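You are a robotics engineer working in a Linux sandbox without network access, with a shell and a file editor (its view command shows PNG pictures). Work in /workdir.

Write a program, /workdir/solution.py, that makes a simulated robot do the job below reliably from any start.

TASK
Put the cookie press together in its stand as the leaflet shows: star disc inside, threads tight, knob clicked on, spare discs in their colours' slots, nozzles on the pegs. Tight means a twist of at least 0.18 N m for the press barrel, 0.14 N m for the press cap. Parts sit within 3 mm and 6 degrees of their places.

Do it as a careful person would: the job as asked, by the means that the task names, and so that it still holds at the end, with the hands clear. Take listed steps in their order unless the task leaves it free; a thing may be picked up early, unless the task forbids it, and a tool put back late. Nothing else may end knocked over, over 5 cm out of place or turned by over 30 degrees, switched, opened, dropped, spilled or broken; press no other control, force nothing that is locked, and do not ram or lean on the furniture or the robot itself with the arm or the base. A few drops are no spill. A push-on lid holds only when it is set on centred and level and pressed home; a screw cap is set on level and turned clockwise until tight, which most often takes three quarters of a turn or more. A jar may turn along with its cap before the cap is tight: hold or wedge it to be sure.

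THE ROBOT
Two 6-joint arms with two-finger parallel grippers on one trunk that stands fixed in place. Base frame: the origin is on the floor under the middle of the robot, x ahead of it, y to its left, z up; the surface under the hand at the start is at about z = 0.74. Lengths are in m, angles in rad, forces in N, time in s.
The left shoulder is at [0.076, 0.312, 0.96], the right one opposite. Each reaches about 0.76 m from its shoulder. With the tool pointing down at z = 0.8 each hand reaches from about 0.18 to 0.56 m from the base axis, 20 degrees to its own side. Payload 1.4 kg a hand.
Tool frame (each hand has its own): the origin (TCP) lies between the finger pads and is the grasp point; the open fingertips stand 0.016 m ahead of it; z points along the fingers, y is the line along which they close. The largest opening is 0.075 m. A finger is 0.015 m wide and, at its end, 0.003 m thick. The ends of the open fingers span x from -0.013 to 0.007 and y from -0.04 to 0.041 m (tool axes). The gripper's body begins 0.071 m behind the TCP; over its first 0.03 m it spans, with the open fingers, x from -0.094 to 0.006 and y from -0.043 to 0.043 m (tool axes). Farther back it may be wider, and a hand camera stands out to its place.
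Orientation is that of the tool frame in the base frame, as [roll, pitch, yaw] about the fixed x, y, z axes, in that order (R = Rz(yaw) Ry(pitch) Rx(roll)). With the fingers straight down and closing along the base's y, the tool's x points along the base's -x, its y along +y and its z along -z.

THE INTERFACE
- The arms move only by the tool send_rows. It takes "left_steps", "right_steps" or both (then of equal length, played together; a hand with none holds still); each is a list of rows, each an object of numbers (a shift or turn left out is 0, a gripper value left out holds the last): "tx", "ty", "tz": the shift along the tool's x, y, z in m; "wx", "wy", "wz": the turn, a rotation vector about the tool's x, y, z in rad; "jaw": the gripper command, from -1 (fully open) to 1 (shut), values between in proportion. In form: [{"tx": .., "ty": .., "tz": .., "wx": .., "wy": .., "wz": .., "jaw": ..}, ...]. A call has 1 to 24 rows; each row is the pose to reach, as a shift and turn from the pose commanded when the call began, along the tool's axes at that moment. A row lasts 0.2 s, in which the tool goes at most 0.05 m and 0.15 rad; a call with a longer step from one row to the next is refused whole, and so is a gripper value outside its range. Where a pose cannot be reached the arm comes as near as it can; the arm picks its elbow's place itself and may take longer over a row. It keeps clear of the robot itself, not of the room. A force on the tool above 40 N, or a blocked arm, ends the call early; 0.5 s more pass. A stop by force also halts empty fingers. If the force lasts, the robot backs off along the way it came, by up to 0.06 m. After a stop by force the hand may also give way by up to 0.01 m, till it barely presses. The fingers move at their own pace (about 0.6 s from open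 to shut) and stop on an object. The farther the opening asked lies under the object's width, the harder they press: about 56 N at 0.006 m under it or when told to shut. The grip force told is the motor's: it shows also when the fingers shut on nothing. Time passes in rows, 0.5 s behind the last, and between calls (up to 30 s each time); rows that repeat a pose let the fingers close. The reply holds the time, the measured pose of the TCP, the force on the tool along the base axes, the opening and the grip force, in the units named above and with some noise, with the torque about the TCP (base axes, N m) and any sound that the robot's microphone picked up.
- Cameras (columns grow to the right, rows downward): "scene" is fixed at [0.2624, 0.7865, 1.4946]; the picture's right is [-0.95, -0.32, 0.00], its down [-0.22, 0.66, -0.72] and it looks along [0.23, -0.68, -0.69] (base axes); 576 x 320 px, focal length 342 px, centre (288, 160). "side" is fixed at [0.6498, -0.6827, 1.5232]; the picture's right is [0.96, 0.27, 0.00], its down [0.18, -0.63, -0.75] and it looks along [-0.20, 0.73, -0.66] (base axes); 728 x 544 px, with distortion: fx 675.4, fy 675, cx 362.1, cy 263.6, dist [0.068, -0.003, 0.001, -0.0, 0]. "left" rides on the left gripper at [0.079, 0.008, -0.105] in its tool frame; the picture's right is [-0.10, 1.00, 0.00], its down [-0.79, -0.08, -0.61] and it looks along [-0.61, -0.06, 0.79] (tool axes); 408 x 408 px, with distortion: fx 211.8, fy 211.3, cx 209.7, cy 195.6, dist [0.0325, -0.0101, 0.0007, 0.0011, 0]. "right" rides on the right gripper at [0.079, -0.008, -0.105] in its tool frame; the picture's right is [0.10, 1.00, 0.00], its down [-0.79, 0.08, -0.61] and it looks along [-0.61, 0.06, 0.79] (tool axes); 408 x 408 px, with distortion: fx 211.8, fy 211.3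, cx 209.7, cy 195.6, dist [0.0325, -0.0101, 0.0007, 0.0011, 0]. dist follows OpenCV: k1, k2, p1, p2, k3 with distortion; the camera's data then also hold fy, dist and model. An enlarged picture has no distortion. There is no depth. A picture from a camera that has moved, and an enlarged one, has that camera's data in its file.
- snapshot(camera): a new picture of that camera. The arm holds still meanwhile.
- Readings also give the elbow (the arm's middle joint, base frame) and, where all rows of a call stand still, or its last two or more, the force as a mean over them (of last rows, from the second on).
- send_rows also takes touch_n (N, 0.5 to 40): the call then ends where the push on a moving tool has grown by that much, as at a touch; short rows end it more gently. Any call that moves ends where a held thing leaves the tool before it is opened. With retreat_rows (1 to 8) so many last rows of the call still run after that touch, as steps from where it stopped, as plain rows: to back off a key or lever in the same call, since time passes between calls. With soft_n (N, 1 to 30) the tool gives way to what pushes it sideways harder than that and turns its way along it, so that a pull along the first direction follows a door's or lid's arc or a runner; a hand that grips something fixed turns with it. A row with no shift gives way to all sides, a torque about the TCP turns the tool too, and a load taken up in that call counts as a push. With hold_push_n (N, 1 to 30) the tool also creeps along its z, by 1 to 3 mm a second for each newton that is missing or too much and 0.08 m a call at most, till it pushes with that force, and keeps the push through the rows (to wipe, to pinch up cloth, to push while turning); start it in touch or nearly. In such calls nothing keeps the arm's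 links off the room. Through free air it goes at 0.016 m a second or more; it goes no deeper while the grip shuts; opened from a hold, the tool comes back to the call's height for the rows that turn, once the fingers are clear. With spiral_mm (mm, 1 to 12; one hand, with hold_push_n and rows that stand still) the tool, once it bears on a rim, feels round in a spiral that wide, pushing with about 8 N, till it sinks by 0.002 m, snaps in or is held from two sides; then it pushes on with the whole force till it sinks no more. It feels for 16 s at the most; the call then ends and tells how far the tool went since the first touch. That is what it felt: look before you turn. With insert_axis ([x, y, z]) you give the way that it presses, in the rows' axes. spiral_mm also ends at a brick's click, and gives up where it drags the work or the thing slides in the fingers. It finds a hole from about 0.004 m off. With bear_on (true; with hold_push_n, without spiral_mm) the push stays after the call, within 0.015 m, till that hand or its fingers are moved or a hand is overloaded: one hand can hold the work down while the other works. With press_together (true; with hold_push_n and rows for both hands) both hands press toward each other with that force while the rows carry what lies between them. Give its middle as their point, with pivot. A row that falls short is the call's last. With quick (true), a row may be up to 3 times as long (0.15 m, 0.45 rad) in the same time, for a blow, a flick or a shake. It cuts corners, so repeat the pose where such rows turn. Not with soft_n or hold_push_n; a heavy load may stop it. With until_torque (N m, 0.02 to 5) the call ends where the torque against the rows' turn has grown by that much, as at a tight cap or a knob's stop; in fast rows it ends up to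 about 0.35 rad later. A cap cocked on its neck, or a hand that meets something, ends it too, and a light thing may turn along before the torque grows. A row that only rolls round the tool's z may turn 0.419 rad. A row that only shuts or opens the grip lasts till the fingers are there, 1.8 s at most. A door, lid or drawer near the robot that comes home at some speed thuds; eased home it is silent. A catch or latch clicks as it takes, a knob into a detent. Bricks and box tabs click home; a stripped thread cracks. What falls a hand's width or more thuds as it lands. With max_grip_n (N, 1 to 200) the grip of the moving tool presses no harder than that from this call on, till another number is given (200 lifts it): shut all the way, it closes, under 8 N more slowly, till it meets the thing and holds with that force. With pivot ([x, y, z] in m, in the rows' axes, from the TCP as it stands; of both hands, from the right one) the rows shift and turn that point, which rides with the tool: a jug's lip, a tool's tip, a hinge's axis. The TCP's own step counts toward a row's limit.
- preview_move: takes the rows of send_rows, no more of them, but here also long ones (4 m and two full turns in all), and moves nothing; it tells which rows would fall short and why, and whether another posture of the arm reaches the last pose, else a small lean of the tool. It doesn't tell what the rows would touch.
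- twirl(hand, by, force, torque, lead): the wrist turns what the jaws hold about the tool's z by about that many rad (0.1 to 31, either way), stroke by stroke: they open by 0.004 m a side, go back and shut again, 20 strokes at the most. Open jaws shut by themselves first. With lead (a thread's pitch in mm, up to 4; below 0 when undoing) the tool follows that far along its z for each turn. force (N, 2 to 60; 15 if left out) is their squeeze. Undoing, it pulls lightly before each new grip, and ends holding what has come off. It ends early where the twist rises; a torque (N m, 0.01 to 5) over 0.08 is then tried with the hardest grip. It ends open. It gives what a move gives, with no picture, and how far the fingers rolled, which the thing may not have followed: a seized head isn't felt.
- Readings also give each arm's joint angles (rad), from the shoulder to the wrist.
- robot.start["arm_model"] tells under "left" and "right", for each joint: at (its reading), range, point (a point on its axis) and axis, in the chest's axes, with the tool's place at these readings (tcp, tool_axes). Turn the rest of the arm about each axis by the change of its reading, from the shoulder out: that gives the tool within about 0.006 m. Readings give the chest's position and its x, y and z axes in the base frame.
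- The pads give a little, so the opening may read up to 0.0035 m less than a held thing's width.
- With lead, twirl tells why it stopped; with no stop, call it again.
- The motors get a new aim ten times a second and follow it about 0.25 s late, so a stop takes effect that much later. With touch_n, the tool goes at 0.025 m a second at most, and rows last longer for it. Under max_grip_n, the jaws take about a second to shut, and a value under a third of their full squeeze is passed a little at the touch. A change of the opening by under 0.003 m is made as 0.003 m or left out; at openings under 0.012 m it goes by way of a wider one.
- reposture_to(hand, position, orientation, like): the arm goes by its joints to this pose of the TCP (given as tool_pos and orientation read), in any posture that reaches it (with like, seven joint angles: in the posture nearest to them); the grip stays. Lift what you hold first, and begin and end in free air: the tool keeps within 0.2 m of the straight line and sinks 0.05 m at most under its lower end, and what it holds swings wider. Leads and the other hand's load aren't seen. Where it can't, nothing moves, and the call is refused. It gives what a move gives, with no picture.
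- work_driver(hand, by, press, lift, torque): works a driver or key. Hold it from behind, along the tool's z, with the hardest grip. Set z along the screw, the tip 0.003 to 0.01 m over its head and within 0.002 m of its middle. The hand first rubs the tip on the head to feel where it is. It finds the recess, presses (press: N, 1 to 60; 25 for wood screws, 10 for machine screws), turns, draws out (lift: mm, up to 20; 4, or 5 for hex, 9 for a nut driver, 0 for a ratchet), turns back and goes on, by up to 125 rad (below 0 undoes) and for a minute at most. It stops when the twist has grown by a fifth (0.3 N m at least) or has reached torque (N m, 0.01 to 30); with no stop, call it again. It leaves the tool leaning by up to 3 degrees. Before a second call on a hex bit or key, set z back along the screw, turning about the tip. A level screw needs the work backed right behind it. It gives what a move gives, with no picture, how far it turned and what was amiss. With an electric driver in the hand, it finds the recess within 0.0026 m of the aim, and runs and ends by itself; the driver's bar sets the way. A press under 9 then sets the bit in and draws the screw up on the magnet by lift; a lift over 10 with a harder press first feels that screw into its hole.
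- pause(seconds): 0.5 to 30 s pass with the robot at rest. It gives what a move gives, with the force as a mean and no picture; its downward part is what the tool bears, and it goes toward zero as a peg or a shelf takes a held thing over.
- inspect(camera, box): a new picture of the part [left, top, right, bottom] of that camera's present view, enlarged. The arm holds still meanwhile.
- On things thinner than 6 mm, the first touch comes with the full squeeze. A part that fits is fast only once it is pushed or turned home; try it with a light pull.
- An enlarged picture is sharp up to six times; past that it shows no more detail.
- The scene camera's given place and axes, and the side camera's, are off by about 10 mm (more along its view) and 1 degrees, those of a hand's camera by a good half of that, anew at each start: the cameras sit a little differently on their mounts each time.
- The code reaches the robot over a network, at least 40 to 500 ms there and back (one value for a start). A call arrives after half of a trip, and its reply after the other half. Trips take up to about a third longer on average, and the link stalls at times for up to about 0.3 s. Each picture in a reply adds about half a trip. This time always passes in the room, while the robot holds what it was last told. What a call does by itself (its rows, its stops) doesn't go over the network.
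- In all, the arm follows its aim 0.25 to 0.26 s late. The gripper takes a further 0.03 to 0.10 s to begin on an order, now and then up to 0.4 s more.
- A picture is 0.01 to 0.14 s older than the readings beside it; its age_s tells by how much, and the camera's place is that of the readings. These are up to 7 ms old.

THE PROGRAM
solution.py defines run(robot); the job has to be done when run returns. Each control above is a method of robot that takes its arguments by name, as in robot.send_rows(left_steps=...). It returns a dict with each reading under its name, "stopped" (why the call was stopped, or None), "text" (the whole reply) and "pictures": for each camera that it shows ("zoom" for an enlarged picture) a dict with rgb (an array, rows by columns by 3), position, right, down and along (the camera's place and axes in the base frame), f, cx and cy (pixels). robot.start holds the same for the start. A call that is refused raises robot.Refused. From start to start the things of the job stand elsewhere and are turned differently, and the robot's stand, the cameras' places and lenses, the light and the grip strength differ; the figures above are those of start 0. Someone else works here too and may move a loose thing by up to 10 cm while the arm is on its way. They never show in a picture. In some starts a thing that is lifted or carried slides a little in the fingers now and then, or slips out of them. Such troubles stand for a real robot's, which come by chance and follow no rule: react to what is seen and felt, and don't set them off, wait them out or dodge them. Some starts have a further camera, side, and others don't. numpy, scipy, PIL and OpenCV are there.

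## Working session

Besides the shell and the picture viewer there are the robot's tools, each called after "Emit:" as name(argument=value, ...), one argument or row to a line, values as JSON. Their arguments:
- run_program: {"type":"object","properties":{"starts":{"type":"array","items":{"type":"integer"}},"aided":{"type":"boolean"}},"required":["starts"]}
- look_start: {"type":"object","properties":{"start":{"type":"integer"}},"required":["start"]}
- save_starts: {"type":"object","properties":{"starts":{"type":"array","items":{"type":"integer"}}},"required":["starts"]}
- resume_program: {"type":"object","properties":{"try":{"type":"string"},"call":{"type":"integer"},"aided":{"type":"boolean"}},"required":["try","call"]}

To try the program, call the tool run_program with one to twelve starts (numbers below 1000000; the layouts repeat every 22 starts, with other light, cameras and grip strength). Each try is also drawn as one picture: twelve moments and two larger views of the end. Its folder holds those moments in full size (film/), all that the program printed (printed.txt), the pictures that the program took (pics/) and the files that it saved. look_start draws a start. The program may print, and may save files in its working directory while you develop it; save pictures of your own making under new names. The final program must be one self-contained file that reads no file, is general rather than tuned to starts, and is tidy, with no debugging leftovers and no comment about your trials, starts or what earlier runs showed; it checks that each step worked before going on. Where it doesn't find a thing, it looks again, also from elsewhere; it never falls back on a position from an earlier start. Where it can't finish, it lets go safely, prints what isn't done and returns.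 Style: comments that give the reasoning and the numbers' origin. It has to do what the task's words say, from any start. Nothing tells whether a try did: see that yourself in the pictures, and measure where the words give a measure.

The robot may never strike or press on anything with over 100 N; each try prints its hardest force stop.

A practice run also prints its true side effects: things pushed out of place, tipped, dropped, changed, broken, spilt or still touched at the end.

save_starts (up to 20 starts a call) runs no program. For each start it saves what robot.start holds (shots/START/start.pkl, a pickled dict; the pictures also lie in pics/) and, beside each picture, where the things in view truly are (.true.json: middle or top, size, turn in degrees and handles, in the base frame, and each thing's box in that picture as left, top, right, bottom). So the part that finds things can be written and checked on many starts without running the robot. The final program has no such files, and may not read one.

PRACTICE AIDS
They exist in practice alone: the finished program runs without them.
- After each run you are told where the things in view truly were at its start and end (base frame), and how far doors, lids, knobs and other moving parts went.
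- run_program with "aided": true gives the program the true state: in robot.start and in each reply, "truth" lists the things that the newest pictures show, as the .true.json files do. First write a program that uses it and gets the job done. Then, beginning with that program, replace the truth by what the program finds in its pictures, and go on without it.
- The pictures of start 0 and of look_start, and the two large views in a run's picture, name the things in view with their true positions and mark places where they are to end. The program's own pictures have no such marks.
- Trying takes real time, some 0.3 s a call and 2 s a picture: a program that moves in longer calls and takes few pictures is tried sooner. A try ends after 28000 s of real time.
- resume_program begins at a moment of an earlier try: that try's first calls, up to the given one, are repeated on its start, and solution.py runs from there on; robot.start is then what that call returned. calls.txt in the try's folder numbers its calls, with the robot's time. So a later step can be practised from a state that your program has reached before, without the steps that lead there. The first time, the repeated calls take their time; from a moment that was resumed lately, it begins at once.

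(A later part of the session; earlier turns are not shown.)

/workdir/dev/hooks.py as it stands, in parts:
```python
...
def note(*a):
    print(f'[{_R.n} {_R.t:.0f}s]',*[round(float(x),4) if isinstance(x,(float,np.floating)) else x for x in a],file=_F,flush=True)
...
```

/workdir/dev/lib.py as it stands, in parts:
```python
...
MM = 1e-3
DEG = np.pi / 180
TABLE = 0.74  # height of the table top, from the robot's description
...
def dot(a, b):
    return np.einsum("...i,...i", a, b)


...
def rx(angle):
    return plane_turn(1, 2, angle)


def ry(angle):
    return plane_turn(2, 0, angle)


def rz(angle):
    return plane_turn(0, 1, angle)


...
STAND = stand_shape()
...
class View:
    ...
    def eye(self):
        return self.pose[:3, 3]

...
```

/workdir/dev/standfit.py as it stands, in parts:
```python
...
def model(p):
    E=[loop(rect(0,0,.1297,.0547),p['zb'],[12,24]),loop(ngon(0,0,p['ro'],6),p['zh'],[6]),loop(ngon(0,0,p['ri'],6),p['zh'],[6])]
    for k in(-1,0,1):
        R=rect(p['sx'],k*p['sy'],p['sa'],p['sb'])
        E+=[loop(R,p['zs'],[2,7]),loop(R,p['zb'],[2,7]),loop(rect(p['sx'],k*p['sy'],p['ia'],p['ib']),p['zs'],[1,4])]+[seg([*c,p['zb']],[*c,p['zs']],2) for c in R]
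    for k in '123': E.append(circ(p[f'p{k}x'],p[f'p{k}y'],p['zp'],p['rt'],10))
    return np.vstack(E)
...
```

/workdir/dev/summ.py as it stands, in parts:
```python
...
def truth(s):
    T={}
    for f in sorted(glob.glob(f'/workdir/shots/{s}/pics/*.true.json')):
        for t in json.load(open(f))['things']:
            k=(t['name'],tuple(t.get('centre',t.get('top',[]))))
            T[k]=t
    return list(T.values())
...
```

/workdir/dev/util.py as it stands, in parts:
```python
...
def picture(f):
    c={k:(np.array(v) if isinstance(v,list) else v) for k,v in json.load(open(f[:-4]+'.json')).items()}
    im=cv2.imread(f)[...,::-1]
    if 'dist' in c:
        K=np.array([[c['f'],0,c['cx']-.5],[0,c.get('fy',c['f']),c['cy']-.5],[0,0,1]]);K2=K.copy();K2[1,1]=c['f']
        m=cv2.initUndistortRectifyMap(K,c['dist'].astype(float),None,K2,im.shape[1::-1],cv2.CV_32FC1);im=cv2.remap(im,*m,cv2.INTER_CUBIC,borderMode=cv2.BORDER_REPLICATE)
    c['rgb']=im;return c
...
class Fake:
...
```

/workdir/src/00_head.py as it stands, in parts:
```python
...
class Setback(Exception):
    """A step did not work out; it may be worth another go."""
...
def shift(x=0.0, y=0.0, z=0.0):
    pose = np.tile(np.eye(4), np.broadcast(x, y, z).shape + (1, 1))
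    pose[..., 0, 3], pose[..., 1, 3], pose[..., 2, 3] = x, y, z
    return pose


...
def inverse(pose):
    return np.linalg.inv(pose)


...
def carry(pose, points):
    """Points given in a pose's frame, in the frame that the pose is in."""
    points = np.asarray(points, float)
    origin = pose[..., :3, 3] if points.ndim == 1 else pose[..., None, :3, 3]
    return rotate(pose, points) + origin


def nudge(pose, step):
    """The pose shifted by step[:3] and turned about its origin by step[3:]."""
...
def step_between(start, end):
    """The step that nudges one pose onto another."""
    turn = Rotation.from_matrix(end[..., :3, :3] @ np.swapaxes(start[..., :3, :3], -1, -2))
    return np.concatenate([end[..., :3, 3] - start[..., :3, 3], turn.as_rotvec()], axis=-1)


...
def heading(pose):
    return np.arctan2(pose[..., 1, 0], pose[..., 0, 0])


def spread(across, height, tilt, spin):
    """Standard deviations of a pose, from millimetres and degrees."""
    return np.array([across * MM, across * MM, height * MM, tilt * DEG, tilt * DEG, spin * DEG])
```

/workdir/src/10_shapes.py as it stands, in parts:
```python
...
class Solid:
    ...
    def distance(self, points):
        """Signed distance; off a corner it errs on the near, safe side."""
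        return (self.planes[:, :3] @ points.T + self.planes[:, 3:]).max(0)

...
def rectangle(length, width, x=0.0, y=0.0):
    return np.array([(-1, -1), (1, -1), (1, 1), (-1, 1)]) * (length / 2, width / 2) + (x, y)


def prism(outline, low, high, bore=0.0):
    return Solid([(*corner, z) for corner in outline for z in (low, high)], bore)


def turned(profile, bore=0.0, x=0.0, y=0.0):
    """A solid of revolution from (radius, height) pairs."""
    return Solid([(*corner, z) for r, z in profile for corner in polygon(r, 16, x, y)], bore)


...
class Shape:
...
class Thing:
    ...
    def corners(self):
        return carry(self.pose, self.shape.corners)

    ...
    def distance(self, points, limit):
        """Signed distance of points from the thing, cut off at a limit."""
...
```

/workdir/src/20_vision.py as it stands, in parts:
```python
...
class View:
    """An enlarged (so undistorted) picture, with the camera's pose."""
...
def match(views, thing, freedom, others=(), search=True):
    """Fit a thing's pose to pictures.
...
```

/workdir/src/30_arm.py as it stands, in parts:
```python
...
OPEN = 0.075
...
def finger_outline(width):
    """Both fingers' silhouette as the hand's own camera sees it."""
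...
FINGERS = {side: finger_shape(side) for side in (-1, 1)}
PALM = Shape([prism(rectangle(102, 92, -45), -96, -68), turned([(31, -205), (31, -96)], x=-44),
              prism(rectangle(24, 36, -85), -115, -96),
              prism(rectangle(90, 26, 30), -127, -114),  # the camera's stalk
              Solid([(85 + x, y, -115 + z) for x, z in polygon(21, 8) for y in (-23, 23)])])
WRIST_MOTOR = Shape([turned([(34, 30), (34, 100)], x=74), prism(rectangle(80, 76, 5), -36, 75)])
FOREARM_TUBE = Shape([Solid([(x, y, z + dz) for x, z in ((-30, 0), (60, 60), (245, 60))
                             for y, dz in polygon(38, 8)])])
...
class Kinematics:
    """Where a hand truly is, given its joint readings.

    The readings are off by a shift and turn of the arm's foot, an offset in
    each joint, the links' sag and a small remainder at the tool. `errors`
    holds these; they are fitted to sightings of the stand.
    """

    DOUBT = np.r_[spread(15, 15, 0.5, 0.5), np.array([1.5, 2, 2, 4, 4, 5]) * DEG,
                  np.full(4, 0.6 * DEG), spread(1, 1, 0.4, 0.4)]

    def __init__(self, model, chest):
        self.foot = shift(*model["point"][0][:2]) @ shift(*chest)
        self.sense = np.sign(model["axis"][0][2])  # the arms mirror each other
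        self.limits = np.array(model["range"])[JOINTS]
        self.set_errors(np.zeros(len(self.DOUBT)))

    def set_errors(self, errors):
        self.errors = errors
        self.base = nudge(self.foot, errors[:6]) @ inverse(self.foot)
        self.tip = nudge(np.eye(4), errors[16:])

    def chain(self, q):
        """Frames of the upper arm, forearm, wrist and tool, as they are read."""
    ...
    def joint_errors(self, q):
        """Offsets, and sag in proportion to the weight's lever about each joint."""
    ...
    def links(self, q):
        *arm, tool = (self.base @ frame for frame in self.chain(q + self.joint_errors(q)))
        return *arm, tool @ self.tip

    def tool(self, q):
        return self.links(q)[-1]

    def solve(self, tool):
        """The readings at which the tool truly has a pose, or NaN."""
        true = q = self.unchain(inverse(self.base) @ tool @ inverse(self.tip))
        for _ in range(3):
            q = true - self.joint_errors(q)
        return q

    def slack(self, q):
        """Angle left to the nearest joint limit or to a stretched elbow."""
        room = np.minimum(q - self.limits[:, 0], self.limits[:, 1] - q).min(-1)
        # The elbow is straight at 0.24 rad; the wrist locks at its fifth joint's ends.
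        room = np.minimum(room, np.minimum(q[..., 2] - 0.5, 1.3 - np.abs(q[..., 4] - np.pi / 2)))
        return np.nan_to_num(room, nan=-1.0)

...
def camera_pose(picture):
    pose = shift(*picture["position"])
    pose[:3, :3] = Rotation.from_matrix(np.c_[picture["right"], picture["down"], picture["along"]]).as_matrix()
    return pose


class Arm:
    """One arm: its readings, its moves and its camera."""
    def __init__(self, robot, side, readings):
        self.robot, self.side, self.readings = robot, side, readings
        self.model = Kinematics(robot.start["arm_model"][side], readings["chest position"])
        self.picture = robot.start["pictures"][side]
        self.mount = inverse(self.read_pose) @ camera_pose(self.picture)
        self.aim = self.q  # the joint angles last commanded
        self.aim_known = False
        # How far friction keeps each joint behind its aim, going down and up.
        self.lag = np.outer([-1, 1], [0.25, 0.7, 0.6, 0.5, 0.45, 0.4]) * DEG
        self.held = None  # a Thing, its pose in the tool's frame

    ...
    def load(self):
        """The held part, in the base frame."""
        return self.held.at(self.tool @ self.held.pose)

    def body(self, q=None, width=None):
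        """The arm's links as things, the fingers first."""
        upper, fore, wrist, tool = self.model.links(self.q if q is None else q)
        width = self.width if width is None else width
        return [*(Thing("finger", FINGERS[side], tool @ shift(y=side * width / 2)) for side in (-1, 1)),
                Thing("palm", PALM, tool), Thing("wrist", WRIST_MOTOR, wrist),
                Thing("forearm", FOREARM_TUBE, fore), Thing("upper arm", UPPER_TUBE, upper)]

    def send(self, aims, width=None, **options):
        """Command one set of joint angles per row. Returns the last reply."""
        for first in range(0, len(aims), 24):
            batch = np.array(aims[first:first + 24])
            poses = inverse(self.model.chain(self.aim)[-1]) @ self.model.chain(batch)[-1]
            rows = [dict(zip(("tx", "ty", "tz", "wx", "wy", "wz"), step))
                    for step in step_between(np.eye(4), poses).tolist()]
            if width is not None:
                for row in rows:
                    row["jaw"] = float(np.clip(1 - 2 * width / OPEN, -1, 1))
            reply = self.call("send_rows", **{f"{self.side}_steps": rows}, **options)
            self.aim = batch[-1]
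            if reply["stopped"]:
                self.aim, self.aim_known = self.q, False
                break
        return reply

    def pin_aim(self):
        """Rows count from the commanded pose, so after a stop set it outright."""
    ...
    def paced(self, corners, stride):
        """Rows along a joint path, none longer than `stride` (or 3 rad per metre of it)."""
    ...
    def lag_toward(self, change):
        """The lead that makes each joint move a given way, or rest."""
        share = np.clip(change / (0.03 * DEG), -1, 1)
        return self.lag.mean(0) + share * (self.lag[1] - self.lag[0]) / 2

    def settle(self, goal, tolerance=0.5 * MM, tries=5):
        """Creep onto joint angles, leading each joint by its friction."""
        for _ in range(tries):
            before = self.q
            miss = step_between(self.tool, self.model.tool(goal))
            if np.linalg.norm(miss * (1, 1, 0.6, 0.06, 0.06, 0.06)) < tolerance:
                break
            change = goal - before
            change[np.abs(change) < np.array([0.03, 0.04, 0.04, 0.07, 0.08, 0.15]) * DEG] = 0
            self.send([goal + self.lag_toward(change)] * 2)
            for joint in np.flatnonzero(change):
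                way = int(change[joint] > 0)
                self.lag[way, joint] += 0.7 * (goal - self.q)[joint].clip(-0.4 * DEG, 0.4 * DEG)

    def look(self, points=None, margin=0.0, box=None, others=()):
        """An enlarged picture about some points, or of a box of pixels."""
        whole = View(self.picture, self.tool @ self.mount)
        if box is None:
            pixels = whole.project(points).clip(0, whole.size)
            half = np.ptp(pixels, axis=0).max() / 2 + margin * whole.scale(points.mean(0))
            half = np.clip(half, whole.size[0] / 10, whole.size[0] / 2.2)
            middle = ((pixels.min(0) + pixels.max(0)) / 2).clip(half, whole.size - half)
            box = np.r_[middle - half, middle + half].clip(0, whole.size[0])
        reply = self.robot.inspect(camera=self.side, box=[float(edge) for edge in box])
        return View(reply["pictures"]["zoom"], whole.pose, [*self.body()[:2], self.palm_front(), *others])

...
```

```bash
cd /workdir; cat dev/hooks.py dev/util.py dev/build.py dev/summ.py dev/mont.py dev/t6.py
```

```text
import pickle, time, traceback
np.set_printoptions(precision=3,suppress=True,linewidth=200)
class _Rec:
    def __init__(s,r):
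        s.r=r;s.start=r.start;s.Refused=r.Refused;s.log=[];s.views=[];s.n=0;s.t=r.start.get('t',0);s.truth=r.start.get('truth');s.simreal=0
    def __getattr__(s,name):
        def f(**k):
            s.n+=1;t=time.time();o=getattr(s.r,name)(**k);s.simreal+=time.time()-t;s.t=o.get('t',s.t)
            if o.get('truth'): s.truth=o['truth']
            s.log.append((s.n,name,k,{a:b for a,b in o.items() if a!='pictures'}))
            if name!='inspect':
                ex=[l for l in o['text'].split('\n') if not l.startswith(('t:','left_','right_','chest','left joints allow','right joints allow'))]
                if ex: note('   <<',name,' | '.join(ex))
            return o
        return f
_R=None;_F=None;_T0=time.time()
def note(*a):
    print(f'[{_R.n} {_R.t:.0f}s]',*[round(float(x),4) if isinstance(x,(float,np.floating)) else x for x in a],file=_F,flush=True)
_look=Arm.look
def _look2(self,*a,**k):
    v=_look(self,*a,**k)
    _R.views.append(dict(n=_R.n,side=self.side,q=self.q,width=self.width,pose=v.pose,mount=self.mount.copy(),errors=self.model.errors.copy(),truth=_R.log[-1][3].get('truth'),held=(self.held.name,self.held.pose.copy()) if self.held else None,readings={a:b for a,b in self.readings.items() if a.startswith(('left_','right_','chest'))}))
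    return v
Arm.look=_look2
def wrap(f):
    def g(robot):
        global _R,_F
        _R=_Rec(robot);_F=open('log.txt','w')
        try: f(_R)
        except Exception:
            note(traceback.format_exc());print(traceback.format_exc()[-600:])
        finally:
            note('real',round(time.time()-_T0),'in calls',round(_R.simreal))
            pickle.dump(dict(log=_R.log,views=_R.views,start=robot.start,extra=globals().get('EXTRA')),open('log.pkl','wb'))
    return g
import sys,os,glob,json,pickle,time
sys.path.insert(0,'/workdir/dev')
os.system('python3 /workdir/dev/build.py')
import lib
from lib import *
from mont import mont
from summ import truth
np.set_printoptions(precision=3,suppress=True,linewidth=200)
def picture(f):
    c={k:(np.array(v) if isinstance(v,list) else v) for k,v in json.load(open(f[:-4]+'.json')).items()}
    im=cv2.imread(f)[...,::-1]
    if 'dist' in c:
        K=np.array([[c['f'],0,c['cx']-.5],[0,c.get('fy',c['f']),c['cy']-.5],[0,0,1]]);K2=K.copy();K2[1,1]=c['f']
        m=cv2.initUndistortRectifyMap(K,c['dist'].astype(float),None,K2,im.shape[1::-1],cv2.CV_32FC1);im=cv2.remap(im,*m,cv2.INTER_CUBIC,borderMode=cv2.BORDER_REPLICATE)
    c['rgb']=im;return c
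def draw(v,things,k=2,others=(),gamma=.8,crop=None):
    im=cv2.resize((255*(v.rgb[...,::-1]/255.)**gamma).astype(np.uint8),None,fx=k,fy=k,interpolation=cv2.INTER_CUBIC)
    for t in things:
        for u in Trace(v,t,[o for o in others if o is not t]).pixels: cv2.circle(im,tuple(np.round(((u+.5)*k-.5)*16).astype(int)),18,(255,0,255),-1,cv2.LINE_AA,4)
    if crop is not None:
        u=(v.project(things[0].middle)*k).astype(int);r=int(crop*v.scale(things[0].middle)*k);im=cv2.getRectSubPix(im,(2*r,2*r),(float(u[0]),float(u[1])))
    return im
def rundir(n): return glob.glob(f'/workdir/runs/{int(n):03d}_*')[0]
class Fake:
    class Refused(Exception): pass
    def __init__(s,start): s.start=start
class Run:
    def __init__(s,n):
        s.dir=rundir(n);s.__dict__.update(pickle.load(open(s.dir+'/log.pkl','rb')));s.no=int(s.dir.split('start')[-1].split('_')[0])
        s.readings=dict(s.start);s.arms={h:Arm(Fake(s.start),h,s.readings) for h in('left','right')};s.byn={v['n']:v for v in s.views}
    def view(s,r,own=True):
        if not isinstance(r,dict): r=s.byn[r]
        a=s.arms[r['side']];s.readings.update(r['readings'])
        if own: a.model.set_errors(r['errors']);a.mount=r['mount']
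        v=View(picture(f"{s.dir}/pics/{r['n']:03d}_zoom.png"),a.tool@a.mount,[*a.body()[:2],a.palm_front()]);v.rec=r;v.arm=a;return v
"""build.py [final | <devmain file>]: concatenate src into solution.py"""
import glob,sys
src=''.join(open(f).read() for f in sorted(glob.glob('/workdir/src/*.py')))
open('/workdir/dev/lib.py','w').write(src+'\n\ndef note(*a,**k): pass\n')
if len(sys.argv)>1:
    if sys.argv[1]=='final':
        out=''.join(l for l in src.splitlines(True) if not l.strip().startswith('note(')).rstrip()+'\n'
    else:
        out=src+'\n'+open('/workdir/dev/hooks.py').read()+'\n'+open(sys.argv[1]).read()+'\nrun=wrap(run)\n'
    open('/workdir/solution.py','w').write(out)
import json,glob,pickle,sys
def truth(s):
    T={}
    for f in sorted(glob.glob(f'/workdir/shots/{s}/pics/*.true.json')):
        for t in json.load(open(f))['things']:
            k=(t['name'],tuple(t.get('centre',t.get('top',[]))))
            T[k]=t
    return list(T.values())
if __name__=='__main__':
  for s in range(int(sys.argv[1]),int(sys.argv[2])):
    d=pickle.load(open(f'shots/{s}/start.pkl','rb'))
    T=truth(s)
    o=[]
    for t in sorted(T,key=lambda t:t['name']):
        n=t['name'].replace('press ','').replace('cookie ','').replace('six-sided ','').replace('icing nozzle','nz').replace(' disc','').replace('plain drying ','')
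        c=t.get('centre')
        o.append(f"{n}({c[0]*100:.0f},{c[1]*100:.0f}"+(f",y{t['yaw']:.0f}" if n in('stand','barrel','bar','board') else '')+(f",t{t['tilt']:.0f}" if t.get('tilt',0) and n not in ('bar','heart','flower') else '')+")")
    print(s,'side' in d,' '.join(o))
import sys,cv2,numpy as np
def mont(files,cols,w,out,label=True,crop=None):
    ims=[]
    for f in files:
        im=cv2.imread(f) if isinstance(f,str) else f
        if crop: im=im[crop[1]:crop[3],crop[0]:crop[2]]
        im=cv2.resize(im,(w,int(round(im.shape[0]*w/im.shape[1]))),interpolation=cv2.INTER_AREA if w<im.shape[1] else cv2.INTER_CUBIC)
        if label and isinstance(f,str): cv2.putText(im,f.split('/')[-1][:-4],(3,12),0,0.4,(0,255,255),1)
        ims.append(im)
    h=max(i.shape[0] for i in ims)
    ims=[np.pad(i,((0,h-i.shape[0]),(0,0),(0,0))) for i in ims]
    while len(ims)%cols: ims.append(ims[0]*0)
    cv2.imwrite(out,np.vstack([np.hstack(ims[i:i+cols]) for i in range(0,len(ims),cols)]))
if __name__=='__main__':
    mont(sys.argv[3:],int(sys.argv[1]),int(sys.argv[2]),'/workdir/dev/m.png')
from util import *
log=pickle.load(open('../runs/006_start2/log.pkl','rb'));st=pickle.load(open('../shots/2/start.pkl','rb'))
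S=Thing('stand',STAND,shift(.438,.05,.74)@rz(15*DEG));ims=[]
for h in('left','right'):
    rd=dict(st);a=Arm(Fake(st),h,rd)
    for f in sorted(glob.glob(f'../runs/006_start2/pics/*_{h}.png'))[1:]:
        p=picture(f);e=[e for e in log if h in e['pics'] and np.allclose(e['pics'][h]['position'],p['position'])][0];rd.update(e)
        v=View(p,a.tool@a.mount,[*a.body()[:2],a.palm_front()]);t=time.time()
        m=match([v],S,spread(20,12,4,5));m2=match([v],m.thing,spread(3,3,2,1))
        v.blockers=[];F=Thing('f',finger_outline(a.width),a.tool);m3=match([v],F,spread(5,5,.5,.5))
        print(f[-13:],round(m.score,2),round(m2.score,2),m.count,step_between(S.pose,m2.thing.pose)/spread(1,1,1,1),round(time.time()-t,2),round(m3.score,2),step_between(np.eye(4),inverse(a.tool)@m3.thing.pose)/spread(1,1,1,1))
print(a.model.solve(a.tool)-a.q,[len(b.shape.skin) for b in a.body()])
```

View /workdir/start0/pics/000_side.png

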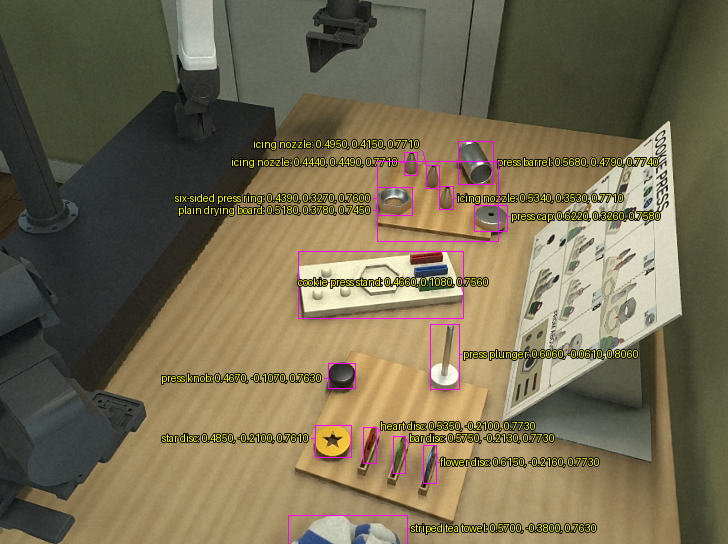

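```bash
cd /workdir; python3 dev/summ.py 0 22; python3 - <<'E'
import json
d=json.load(open('shots/2/pics/'+sorted(__import__('os').listdir('shots/2/pics'))[2]))
print(__import__('os').listdir('shots/2/pics'))
import sys; sys.path.insert(0,'dev')
from summ import truth
for t in truth(2): print(t)
E
```

```text
0 False bar(57,-21,y86) stand(47,11,y25) flower(62,-22) heart(54,-21) nz(44,45) nz(53,35) nz(50,42) board(52,38,y-86) barrel(57,48,y-144,t90) cap(62,33) knob(47,-11) plunger(61,-6) ring(44,33) star(48,-21) striped tea towel(57,-38)
1 False bar(56,-26,y94) stand(59,6,y-94) flower(60,-26) heart(53,-26) nz(47,40) nz(46,34) nz(53,39) board(54,36,y-85) barrel(60,38,y36,t90) cap(57,28) knob(45,-13) plunger(56,-16) ring(47,27) slotted drying board(54,-20) star(48,-27) striped tea towel(57,-43)
2 False bar(54,-27,y82) stand(44,5,y15) flower(58,-28) heart(50,-26) nz(48,37) nz(58,34) nz(52,40) board(54,35,y-97) barrel(62,41,y163,t90) cap(58,27) knob(61,-30) plunger(62,-15) ring(47,30) slotted drying board(53,-21) star(45,-26) striped tea towel(57,-43)
3 False bar(56,-23,y94) stand(50,12,y-27) flower(60,-22) heart(52,-23) nz(68,38,t106) nz(55,45) nz(44,44) board(51,41,y-100) barrel(61,45,y-130,t90) cap(57,29,t17) knob(52,-11) plunger(34,-9,t99) ring(48,36) slotted drying board(54,-17) star(47,-24) striped tea towel(57,-38)
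4 False bar(52,-21,y89) stand(46,11,y-52) flower(56,-21) heart(48,-21) nz(54,44) nz(51,49) nz(37,42,t106) board(54,39,y-90) barrel(62,42,y-136,t90) cap(60,31) knob(48,-11) plunger(58,-11) ring(48,33) slotted drying board(50,-16) star(43,-22) striped tea towel(57,-38)
5 False bar(50,-32,y91) stand(48,-2,y-163) flower(54,-32) heart(46,-32) nz(49,36) nz(45,31) nz(66,24,t106) board(53,30,y-90) barrel(60,41,y88,t103) cap(62,33) knob(59,-36) plunger(45,-22) ring(47,24) slotted drying board(48,-27) star(41,-32) striped tea towel(57,-48)
6 False bar(53,-18,y97) stand(57,17,y104) flower(56,-17) heart(49,-18) nz(43,50) nz(52,55) nz(51,50) board(53,45,y-91) barrel(63,52,y-156,t90) cap(55,43) knob(45,-10) plunger(71,-16,t99) ring(45,43) slotted drying board(50,-12) star(44,-19) striped tea towel(57,-33)
7 False bar(56,-26,y94) stand(52,9,y142) flower(60,-26) heart(52,-26) nz(44,51,t106) nz(43,40) nz(53,43) board(53,34,y-90) barrel(61,44,y-165,t90) cap(58,32) knob(43,-4,t180) plunger(63,-11) ring(43,30) slotted drying board(54,-20) star(48,-27) striped tea towel(57,-43)
8 False bar(59,-28,y93) stand(55,6,y135) flower(63,-28) heart(55,-28) nz(45,41) nz(54,34) nz(50,40) board(53,35,y-77) barrel(56,43,y-79,t90) cap(63,32) knob(56,-20) plunger(50,-18) ring(55,25) star(50,-29) striped tea towel(57,-43)
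9 False bar(54,-28,y94) stand(46,7,y29) flower(58,-28) heart(50,-29) nz(44,42) nz(42,37) nz(50,45) board(51,36,y-87) barrel(54,39,y-121,t90) cap(58,26) knob(57,-18) plunger(46,-5,t99) ring(46,29) slotted drying board(51,-23) star(45,-29)
10 False bar(57,-34,y84) stand(48,-3,y-6) flower(62,-34) heart(54,-33) nz(53,25) nz(43,27) nz(60,27) board(52,25,y-88) barrel(60,34,y-116,t90) cap(57,20) knob(48,-25) plunger(64,-26) ring(43,17) star(48,-33) striped tea towel(57,-53)
11 False bar(58,-28,y85) stand(50,8,y142) flower(62,-28) heart(54,-27) nz(63,37) nz(45,37) nz(52,36) board(55,34,y-99) barrel(57,41,y-89,t90) cap(59,30) knob(49,-11) plunger(61,-13) ring(48,29) star(49,-27) striped tea towel(57,-43)
12 False bar(55,-31,y91) stand(48,4,y5) flower(59,-31) heart(51,-31) nz(37,37,t106) nz(51,40) nz(57,32) board(53,31,y-92) barrel(63,33,y169,t90) cap(57,22) knob(63,-26) plunger(53,-17) ring(44,28) slotted drying board(53,-25) star(46,-31) striped tea towel(57,-48)
13 False bar(55,-22,y93) stand(56,12,y-120) flower(59,-22) heart(51,-22) nz(57,30) nz(60,55,t106) nz(44,48) board(53,40,y-90) barrel(52,51,y95,t102) cap(64,40,t19) knob(62,-12) plunger(33,-10,t99) ring(53,40) slotted drying board(53,-16) star(46,-22) striped tea towel(57,-38)
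14 False bar(52,-17,y84) stand(47,18,y-160) flower(56,-17) heart(48,-16) nz(45,51) nz(42,45) nz(68,44,t106) board(51,43,y-97) barrel(56,43,y-125,t90) cap(55,34) knob(44,-5) plunger(54,-5) ring(45,38) slotted drying board(51,-11) star(43,-16) striped tea towel(57,-33)
15 False bar(55,-22,y100) stand(45,7,y166) flower(59,-21) heart(51,-22) nz(42,49) nz(50,48) nz(55,47) board(53,42,y-87) barrel(61,50,y-143,t90) cap(63,38) knob(42,-12) plunger(60,-9) ring(47,33) slotted drying board(52,-16) star(46,-23) striped tea towel(57,-38)
16 False bar(51,-32,y76) stand(53,3,y-2) flower(54,-33) heart(47,-31) nz(43,38,t2) nz(62,21) nz(64,27) board(54,30,y-85) barrel(62,39,y-155,t90) cap(55,27) knob(50,-25) plunger(57,-20) ring(46,22) slotted drying board(50,-27) star(42,-31)
17 False bar(54,-25,y91) stand(52,7,y-83) flower(58,-25) heart(50,-25) nz(44,43) nz(54,35) nz(62,36) board(52,34,y-82) barrel(55,43,y-54,t90) cap(58,27) knob(62,-26) plunger(61,-17) ring(42,31) slotted drying board(52,-19) star(45,-25) striped tea towel(57,-43)
18 False bar(53,-18,y85) stand(53,16,y104) flower(57,-19) heart(49,-18) nz(37,52,t106) nz(51,35) nz(57,34) board(52,45,y-93) barrel(52,45,y-121,t90) cap(62,41) knob(52,-8) plunger(60,-10) ring(44,38) slotted drying board(51,-13) star(44,-18) striped tea towel(57,-33)
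19 False bar(55,-24,y85) stand(45,7,y-174) flower(59,-25) heart(51,-24) nz(50,41) nz(63,42) nz(58,36) board(52,34,y-90) barrel(62,27,y114,t90) cap(54,30) knob(54,-16) plunger(44,-13) ring(43,27) slotted drying board(54,-19) star(46,-24) striped tea towel(57,-43)
20 False bar(58,-21,y92) stand(49,6,y-10) flower(62,-20) heart(55,-21) nz(44,37) nz(46,42) nz(53,43) board(53,39,y-89) barrel(63,48,y-94,t90) cap(59,40) knob(47,-9) plunger(59,-9) ring(48,30) star(50,-21) striped tea towel(57,-38)
21 False bar(50,-36,y95) stand(47,-4,y30) flower(54,-36) heart(46,-36) nz(52,33) nz(55,24) nz(42,30) board(52,24,y-87) barrel(62,29,y167,t90) cap(63,16,t17) knob(47,-29) plunger(56,-20) ring(44,19) slotted drying board(48,-31) star(42,-37) striped tea towel(57,-53)
['000_scene.png', '000_left.json', '000_left.png', '000_side.true.json', '000_scene.json', '000_scene.true.json', '000_right.true.json', '000_right.png', '000_left.true.json', '000_side.json', '000_right.json', '000_side.png']
{'name': 'cookie press stand', 'centre': [0.438, 0.05, 0.756], 'size': [0.26, 0.11, 0.032], 'yaw': 15.0, 'tilt': 0, 'foot_top_z': [0.74, 0.772], 'box': [355, 236, 433, 392]}
{'name': 'six-sided press ring', 'centre': [0.473, 0.301, 0.76], 'size': [0.067, 0.058, 0.02], 'yaw': 95.0, 'tilt': 0, 'foot_top_z': [0.75, 0.77], 'box': [230, 241, 271, 278]}
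{'name': 'star disc', 'centre': [0.451, -0.26, 0.761], 'size': [0.047, 0.047, 0.002], 'yaw': 102.0, 'tilt': 0, 'foot_top_z': [0.76, 0.762], 'box': [570, 325, 601, 354]}
{'name': 'heart disc', 'centre': [0.501, -0.264, 0.773], 'size': [0.047, 0.047, 0.002], 'yaw': 82.0, 'tilt': 90, 'foot_top_z': [0.747, 0.8], 'box': [578, 301, 609, 315]}
{'name': 'flower disc', 'centre': [0.58, -0.275, 0.773], 'size': [0.047, 0.047, 0.002], 'yaw': 82.0, 'tilt': 90, 'foot_top_z': [0.747, 0.8], 'box': [589, 257, 619, 272]}
{'name': 'bar disc', 'centre': [0.541, -0.269, 0.773], 'size': [0.047, 0.047, 0.002], 'yaw': 82.0, 'tilt': 90, 'foot_top_z': [0.747, 0.8], 'box': [584, 279, 614, 294]}
{'name': 'press plunger', 'centre': [0.624, -0.146, 0.806], 'size': [0.041, 0.041, 0.113], 'yaw': 73.0, 'tilt': 0, 'foot_top_z': [0.75, 0.863], 'box': [513, 200, 544, 243]}
{'name': 'icing nozzle', 'centre': [0.48, 0.369, 0.771], 'size': [0.025, 0.024, 0.042], 'yaw': -22.0, 'tilt': 0, 'foot_top_z': [0.75, 0.792], 'box': [204, 238, 221, 257]}
{'name': 'icing nozzle', 'centre': [0.58, 0.34, 0.771], 'size': [0.025, 0.024, 0.042], 'yaw': 65.0, 'tilt': 0, 'foot_top_z': [0.75, 0.792], 'box': [237, 188, 253, 209]}
{'name': 'icing nozzle', 'centre': [0.525, 0.404, 0.771], 'size': [0.025, 0.024, 0.042], 'yaw': 83.0, 'tilt': 0, 'foot_top_z': [0.75, 0.792], 'box': [192, 210, 209, 230]}
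{'name': 'press barrel', 'centre': [0.622, 0.409, 0.774], 'size': [0.048, 0.048, 0.085], 'yaw': 163.0, 'tilt': 90, 'foot_top_z': [0.75, 0.798], 'box': [185, 151, 239, 184]}
{'name': 'press cap', 'centre': [0.583, 0.272, 0.758], 'size': [0.058, 0.058, 0.017], 'yaw': -86.0, 'tilt': 0, 'foot_top_z': [0.75, 0.767], 'box': [267, 189, 301, 223]}
{'name': 'press knob', 'centre': [0.614, -0.302, 0.763], 'size': [0.038, 0.038, 0.026], 'yaw': 90.0, 'tilt': 0, 'foot_top_z': [0.75, 0.776], 'box': [609, 240, 634, 263]}
{'name': 'plain drying board', 'centre': [0.537, 0.352, 0.745], 'size': [0.21, 0.21, 0.01], 'yaw': -97.0, 'tilt': 0, 'foot_top_z': [0.74, 0.75], 'box': [151, 167, 310, 296]}
{'name': 'striped tea towel', 'centre': [0.57, -0.43, 0.763], 'corners': [[0.439, -0.458, 0.741], [0.414, -0.519, 0.741], [0.689, -0.426, 0.755], [0.68, -0.37, 0.749]], 'top_z': 0.805, 'own_corners': [[0.57, -0.462, 0.741], [0.68, -0.37, 0.749], [0.567, -0.375, 0.779], [0.414, -0.519, 0.741]], 'lies_open': 0.21, 'box': [644, 226, 747, 399]}
{'name': 'slotted drying board', 'centre': [0.528, -0.212, 0.752], 'size': [0.21, 0.21, 0.024], 'yaw': -98.0, 'tilt': 0, 'foot_top_z': [0.74, 0.764], 'box': [478, 219, 635, 373]}
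```

```bash
cd /workdir; python3 dev/mont.py 4 400 $(for s in 1 3 5 7 9 13 16 21 25 30 34 38; do ls shots/$s/pics/000_scene.png; done)
```

```text
(no output)
```

View /workdir/dev/m.png

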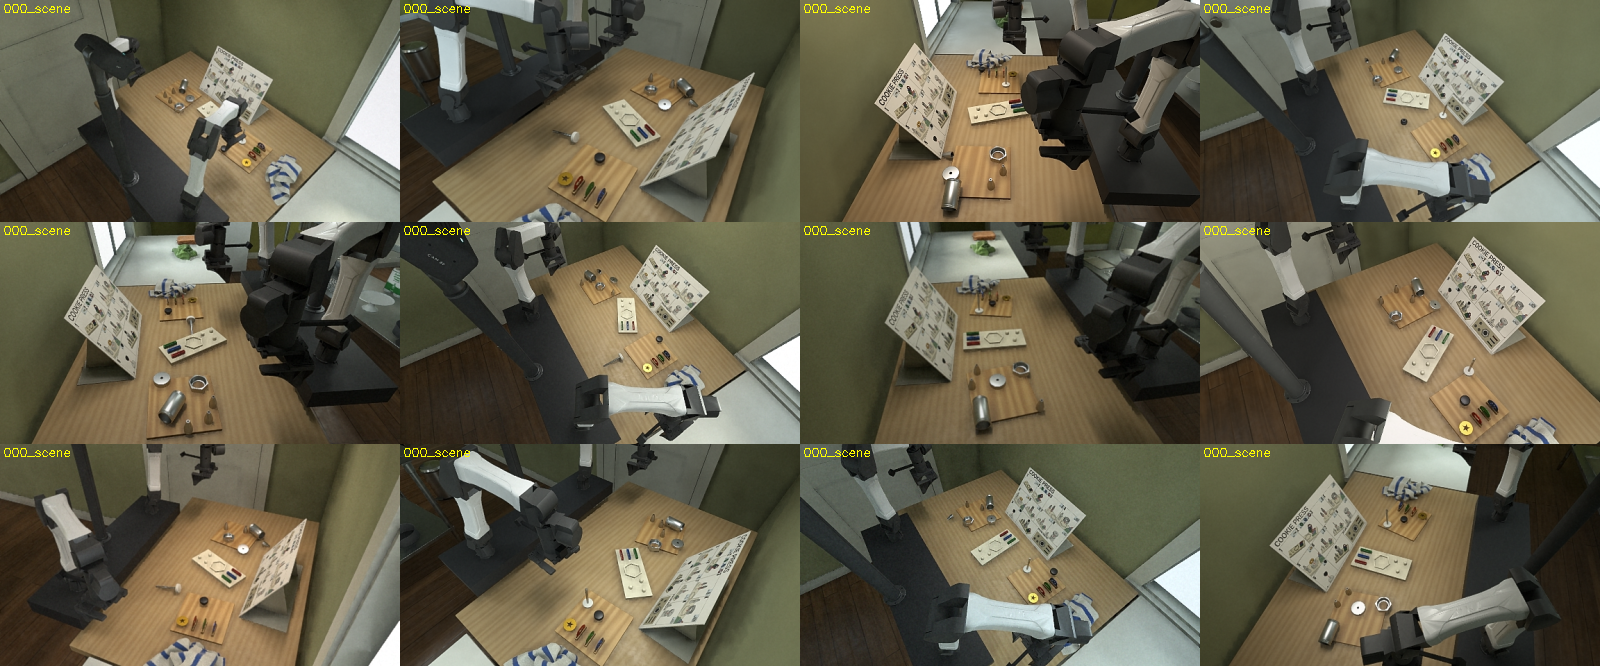

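```bash
cd /workdir; python3 - <<'E'
import re
s=open('src/30_arm.py').read()
s=s.replace('''    each joint, the links' sag and a small remainder at the tool. `errors`
    holds these; they are fitted to sightings of the stand.''','''    each joint and the links' sag; the camera sits a little off on its mount.
    `errors` holds all these; they are fitted to sightings of the stand.''')
s=s.replace("np.full(4, 0.6 * DEG), spread(1, 1, 0.4, 0.4)]","np.full(4, 0.6 * DEG), spread(0.4, 0.4, 0.5, 0.5)]")
s=s.replace('''        self.tip = nudge(np.eye(4), errors[16:])
''','''        self.skew = nudge(np.eye(4), errors[16:])
''')
s=s.replace('''    def __init__(self, model, chest):
''','''    def __init__(self, model, chest, mount):
        self.mount = mount  # the camera in the tool's frame
''')
s=s.replace('''        *arm, tool = (self.base @ frame for frame in self.chain(q + self.joint_errors(q)))
        return *arm, tool @ self.tip
''','''        return [self.base @ frame for frame in self.chain(q + self.joint_errors(q))]
''')
s=s.replace('''        return self.links(q)[-1]
''','''        return self.links(q)[-1]

    def camera(self, q):
        return self.tool(q) @ self.skew @ self.mount
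''')
s=s.replace("inverse(self.base) @ tool @ inverse(self.tip)","inverse(self.base) @ tool")
s=s.replace('''        self.model = Kinematics(robot.start["arm_model"][side], readings["chest position"])
        self.picture = robot.start["pictures"][side]
        self.mount = inverse(self.read_pose) @ camera_pose(self.picture)
''','''        self.picture = robot.start["pictures"][side]
        mount = inverse(self.read_pose) @ camera_pose(self.picture)
        self.model = Kinematics(robot.start["arm_model"][side], readings["chest position"], mount)
        self.home = self.q
''')
s=s.replace("View(self.picture, self.tool @ self.mount)","View(self.picture, self.model.camera(self.q))")
open('src/30_arm.py','w').write(s)
h=open('dev/hooks.py').read()
h=h.replace("mount=self.mount.copy()","mount=self.model.mount.copy(),rgb=cv2.imencode('.png',v.rgb)[1],f=v.focal,c=v.centre+.5,tag=globals().get('TAG')")
open('dev/hooks.py','w').write(h)
u=open('dev/util.py').read()
u=u.replace("a.mount=r['mount']","a.model.mount=r['mount']").replace('''picture(f"{s.dir}/pics/{r['n']:03d}_zoom.png"),a.tool@a.mount''','''dict(rgb=cv2.imdecode(r['rgb'],1),f=r['f'],cx=r['c'][0],cy=r['c'][1]),a.model.camera(a.q)''')
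open('dev/util.py','w').write(u)
E
cat > src/40_bench.py <<'E'
# --------------------------------------------------------------------------
# The bench: what stands where, and how the arms get about in it.
# --------------------------------------------------------------------------

TRUNK = Thing("trunk", Shape([prism(rectangle(350, 900, -25), 0, 170), turned([(60, 170), (60, 900)])]),
              shift(z=TABLE))
# Until the parts are found, the hands keep above the tallest (the plunger on its board).
UNEXPLORED = Thing("unexplored", Shape([prism(rectangle(700, 1600, 650), 0, 140),
                                        prism(rectangle(300, 1600, 830), 0, 400)]), shift(z=TABLE))
TRANSIT_MARGIN = 18 * MM  # a moving hand trails its aim by about a centimetre


def joint_distance(a, b):
    """About how far the hand travels, in metres."""
    return np.linalg.norm((a - b) * (0.5, 0.5, 0.4, 0.25, 0.17, 0.1), axis=-1)


def cheapest_path(costs, passable, patience):
    """Cheapest way from node 0 to node 1; edges are checked only when needed."""
    checked = set()
    for _ in range(patience):
        totals, before = dijkstra(costs, indices=0, return_predecessors=True)
        if np.isinf(totals[1]):
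            break
        path = [1]
        while path[0] != 0:
            path.insert(0, before[path[0]])
        for edge in sorted(set(zip(path, path[1:])) - checked, key=lambda edge: min(edge)):
            if not passable(*edge):
                costs[edge] = costs[edge[::-1]] = np.inf
                break
            checked.add(edge)
        else:
            return path
    return None


class Bench:
    def __init__(self, robot):
        readings = dict(robot.start)
        self.arms = [Arm(robot, side, readings) for side in ("left", "right")]
        self.things = {"unexplored": UNEXPLORED}
        self.random = np.random.default_rng(0)

    def other(self, arm):
        return self.arms[arm is self.arms[0]]

    def around(self, *names):
        """All things but the named ones."""
        return [thing for name, thing in self.things.items() if name not in names]

    def obstacles(self, arm, *names):
        other = self.other(arm)
        return [*self.around(*names), TRUNK, *other.body(), *([other.load] if other.held else [])]

    def route(self, arm, goal, width):
        """Corners of a free joint path; the detours raise the hand at the shoulder."""
        ends = np.array([arm.q, goal])
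        obstacles = self.obstacles(arm)
        room = arm.clearance(ends, width, obstacles, arm.held)

        def passable(i, j):
            line = np.linspace(nodes[i], nodes[j], int(joint_distance(nodes[i], nodes[j]) / 0.012) + 3)
            # Near its ends, a path need not have more room than they have.
            wanted = (room - 1 * MM + 0.15 * joint_distance(line[:, None], ends)).min(1).clip(None, TRANSIT_MARGIN)
            return all((arm.clearance(line[k::3], width, obstacles, arm.held) >= wanted[k::3]).all()
                       for k in (1, 2, 0))

        raised = np.vstack([ends - lift * np.eye(6)[1] for lift in (0.1, 0.22, 0.4)])
        for extra in (0, 12, 30):
            scattered = self.random.choice(raised, extra) + self.random.normal(0, 0.25, (extra, 6))
            nodes = np.vstack([raised, scattered, arm.home])
            fit = (arm.model.slack(nodes) > 0) & (arm.clearance(nodes, width, obstacles, arm.held) > 5 * MM)
            nodes = np.vstack([ends, nodes[fit]])
            path = cheapest_path(joint_distance(nodes[:, None], nodes) + 0.02, passable, 40 + 3 * extra)
            if path:
                return nodes[path]
        raise Setback(f"no free way for the {arm.side} arm")

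    def go(self, arm, goal, width=None):
        """Move an arm through free air, opening or narrowing its fingers on the way."""
        if joint_distance(arm.q, goal) > 3 * MM or width is not None:
            arm.follow(self.route(arm, goal, max(arm.width, width or 0)), 0.045, width)

    def park(self, arm):
        if joint_distance(arm.q, arm.home) > 0.03:
            self.go(arm, arm.home)

    def viewpoints(self, arm, point, near, far, count=3000):
        """Postures in which a point lies in the half of the picture that the fingers leave free."""
        uniform = self.random.uniform
        cameras = (shift(*point) @ rz(uniform(-np.pi, np.pi, count)) @ ry(uniform(5, 55, count) * DEG)
                   @ shift(z=uniform(near, far, count)) @ rx(np.pi) @ rz(uniform(-np.pi, np.pi, count))
                   @ rx(-uniform(18, 26, count) * DEG) @ ry(uniform(-12, 12, count) * DEG))
        postures = arm.model.solve(cameras @ inverse(arm.model.mount))
        postures = postures[arm.model.slack(postures) > 0.08]
        return postures[arm.clearance(postures, OPEN, self.obstacles(arm), arm.held) > TRANSIT_MARGIN]


E
cat > src/45_calibration.py <<'E'
# --------------------------------------------------------------------------
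# Calibration. The readings are off by degrees and the fits are good to half
# a millimetre, so each arm is measured against the stand before it works.
# --------------------------------------------------------------------------

class Calibration:
    def __init__(self, bench):
        self.bench = bench
        self.sightings = {arm: [] for arm in bench.arms}

    def find_mount(self, arm):
        """Place the camera by the look of its own fingers."""
        fingers = Thing("fingers", finger_outline(arm.width), arm.tool)
        view = arm.look(carry(arm.tool, fingers.shape.edges[:, :3]), 8 * MM)
        view.blockers = []
        found = match([view], fingers, spread(5, 5, 0.5, 0.5))
        note("mount", arm.side, found.score, step_between(np.eye(4), inverse(arm.tool) @ found.thing.pose) / spread(1, 1, 1, 1))
        if found.score > 0.55:
            arm.model.mount = inverse(arm.model.skew) @ inverse(found.thing.pose) @ view.pose
        return found.score > 0.55

    def add(self, arm, view, found):
        """Keep the stand's pose as the camera saw it, and how sure that is."""
        seen = inverse(view.pose) @ found.thing.pose @ shift(*STAND.middle)
        axes = np.kron(np.eye(2), view.pose[:3, :3])
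        doubt = np.linalg.inv(axes.T @ found.information @ axes + np.diag(spread(20, 20, 5, 5) ** -2))
        # The model leaves about 0.4 mm and 0.1 degrees at the camera unexplained.
        lever = np.eye(6)
        lever[:3, 3:] = np.cross(seen[:3, 3], np.eye(3))
        doubt += lever * spread(0.4, 0.4, 0.1, 0.1) ** 2 @ lever.T
        self.sightings[arm].append((arm.q, seen, np.linalg.inv(np.linalg.cholesky(doubt))))

    def misfits(self, arm):
        if not self.sightings[arm]:
            return np.zeros((0, 6))
        q, seen, weight = map(np.array, zip(*self.sightings[arm]))
        expected = inverse(arm.model.camera(q)) @ self.bench.things["stand"].pose @ shift(*STAND.middle)
        return np.einsum("nij,nj->ni", weight, step_between(seen, expected))

    def fit(self):
        """Both arms' errors and the stand's place on the table, from all sightings."""
        arms, stand = self.bench.arms, self.bench.things["stand"]

        def residuals(guess):
            stand.pose = shift(*guess[:2] * 0.01, TABLE) @ rz(guess[2] * DEG)
            for arm, errors in zip(arms, guess[3:].reshape(2, -1)):
                arm.model.set_errors(errors * Kinematics.DOUBT)
            misfits = np.vstack([self.misfits(arm) for arm in arms])
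            # A sighting that is far off was a false match, and counts less.
            return np.r_[guess[3:], (misfits / (1 + dot(misfits, misfits)[:, None] / 25) ** 0.35).ravel()]

        guess = np.r_[stand.pose[:2, 3] / 0.01, heading(stand.pose) / DEG,
                      np.ravel([arm.model.errors / Kinematics.DOUBT for arm in arms])]
        residuals(least_squares(residuals, guess, method="lm", xtol=1e-4, ftol=1e-4).x)

    def sight(self, arm):
        """Look at the stand from where the arm is."""
        stand = self.bench.things["stand"]
        unsure = len(self.sightings[arm]) < 4
        view = arm.look(stand.corners, (35 if unsure else 12) * MM, others=self.bench.other(arm).body())
        found = match([view], stand, spread(20, 12, 4, 5) if unsure else spread(6, 5, 1.5, 2))
        found = match([view], found.thing, spread(3, 3, 2, 1))
        note("sight", arm.side, found.score, found.count, step_between(stand.pose, found.thing.pose) / spread(1, 1, 1, 1))
        if found.score > 0.45 and found.count > 150:
            self.add(arm, view, found)
            self.fit()

    def measure(self, arm, views=10):
        """Sight the stand from postures that differ as much as possible."""
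        choice = self.bench.viewpoints(arm, self.bench.things["stand"].middle, 0.24, 0.45)
        tour = [arm.q]
        for _ in range(views):
            tour.append(choice[np.linalg.norm(choice[:, None] - tour, axis=2).min(1).argmax()])
        while tour:
            self.bench.go(arm, tour.pop(joint_distance(np.array(tour), arm.q).argmin()))
            self.sight(arm)
        note("misfits", np.linalg.norm(self.misfits(arm), axis=1), arm.model.errors / np.r_[spread(1, 1, 1, 1), np.full(10, DEG), spread(1, 1, 1, 1)])


E
python3 - <<'E'
s=open('/workdir/src/30_arm.py').read()
s=s.replace('''    def send(self, aims''','''    def clearance(self, postures, width, obstacles, held=None):
        """Room about the arm in each posture, beyond what its shapes may be off by."""
        _, fore, wrist, tool = self.model.links(postures)
        groups = [(tool, FINGERS[side], shift(y=side * width / 2), 0) for side in (-1, 1)]
        groups += [(tool, PALM, np.eye(4), 3 * MM), (wrist, WRIST_MOTOR, np.eye(4), 8 * MM),
                   (fore, FOREARM_TUBE, np.eye(4), 8 * MM)]
        groups += [(tool, held.shape, held.pose, 0)] if held else []
        return np.min([room_about(shape, frames @ pose, obstacles) - allowance
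                       for frames, shape, pose, allowance in groups], axis=0)

    def send(self, aims''')
s=s.replace('''    def settle(self''','''    def follow(self, corners, stride, width=None):
        """Run along a joint path, each joint led by its friction."""
        self.pin_aim()
        leads = self.lag_toward(np.diff(corners, axis=0))
        reply = self.send(self.paced(np.vstack([self.aim, corners[1:] + leads]), stride), width)
        if reply["stopped"]:
            raise Setback(f"the {self.side} arm was stopped: {reply['stopped']}")

    def settle(self''')
open('/workdir/src/30_arm.py','w').write(s)
s=open('/workdir/src/10_shapes.py').read()
s+='''def room_about(shape, poses, obstacles, limit=0.03):
    """Distance from the table and the obstacles for each pose of a shape."""
    room = (carry(poses, shape.corners)[..., 2].min(1) - TABLE).clip(None, limit)
    middles = carry(poses, shape.middle)
    for thing in obstacles:
        close = thing.distance(middles, shape.radius + limit) < shape.radius + limit
        if close.any():
            points = carry(poses[close], shape.skin)
            distances = thing.distance(points.reshape(-1, 3), limit).reshape(len(points), -1)
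            room[close] = np.minimum(room[close], distances.min(1))
    return room


'''
open('/workdir/src/10_shapes.py','w').write(s)
E
cat > dev/t7.py <<'E'
from util import *
st=pickle.load(open('../shots/2/start.pkl','rb'))
b=Bench(Fake(st));a=b.arms[0]
print([len(x.shape.skin) for x in a.body()],a.model.limits/DEG)
for a in b.arms:
  for p in [(.44,.05,.756),(.57,.17,.756),(.59,0,.756)]:
    t=time.time();v=b.viewpoints(a,np.array(p),.24,.45);t1=time.time();r=b.route(a,v[0],OPEN);print(len(v),t1-t,time.time()-t1,len(r),v.min(0),v.max(0))
E
cd dev; python3 t7.py
```

```text
[223, 223, 474, 246, 183, 218] [[-148.  173.]
 [ -88.  118.]
 [   2.  175.]
 [ -88.   88.]
 [   2.  178.]
 [-118.  118.]]
285 0.060503482818603516 0.006988525390625 2 [-0.653 -0.706  0.818  0.165  0.401 -1.965] [1.325 0.891 2.899 1.454 2.438 1.974]
199 0.03846096992492676 0.00859379768371582 2 [-0.586 -0.474  0.585  0.13   0.631 -1.962] [1.078 1.047 2.691 1.454 2.637 1.976]
118 0.02462482452392578 0.00801706314086914 2 [-0.101 -0.169  0.594 -0.344  0.612 -1.947] [1.19  0.944 2.612 1.448 2.483 1.961]
214 0.05093026161193848 0.00950169563293457 2 [-0.092 -0.625  0.599  0.001  0.699 -1.962] [1.353 0.956 2.72  1.453 2.32  1.976]
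70 0.016597986221313477 0.008502721786499023 2 [ 0.295  0.126  0.603 -0.317  0.845 -1.979] [1.35  0.986 2.327 1.344 2.615 1.977]
137 0.026561975479125977 0.009870052337646484 2 [-0.102 -0.257  0.581 -0.586  0.735 -1.959] [1.27  0.97  2.644 1.439 2.598 1.97 ]
```

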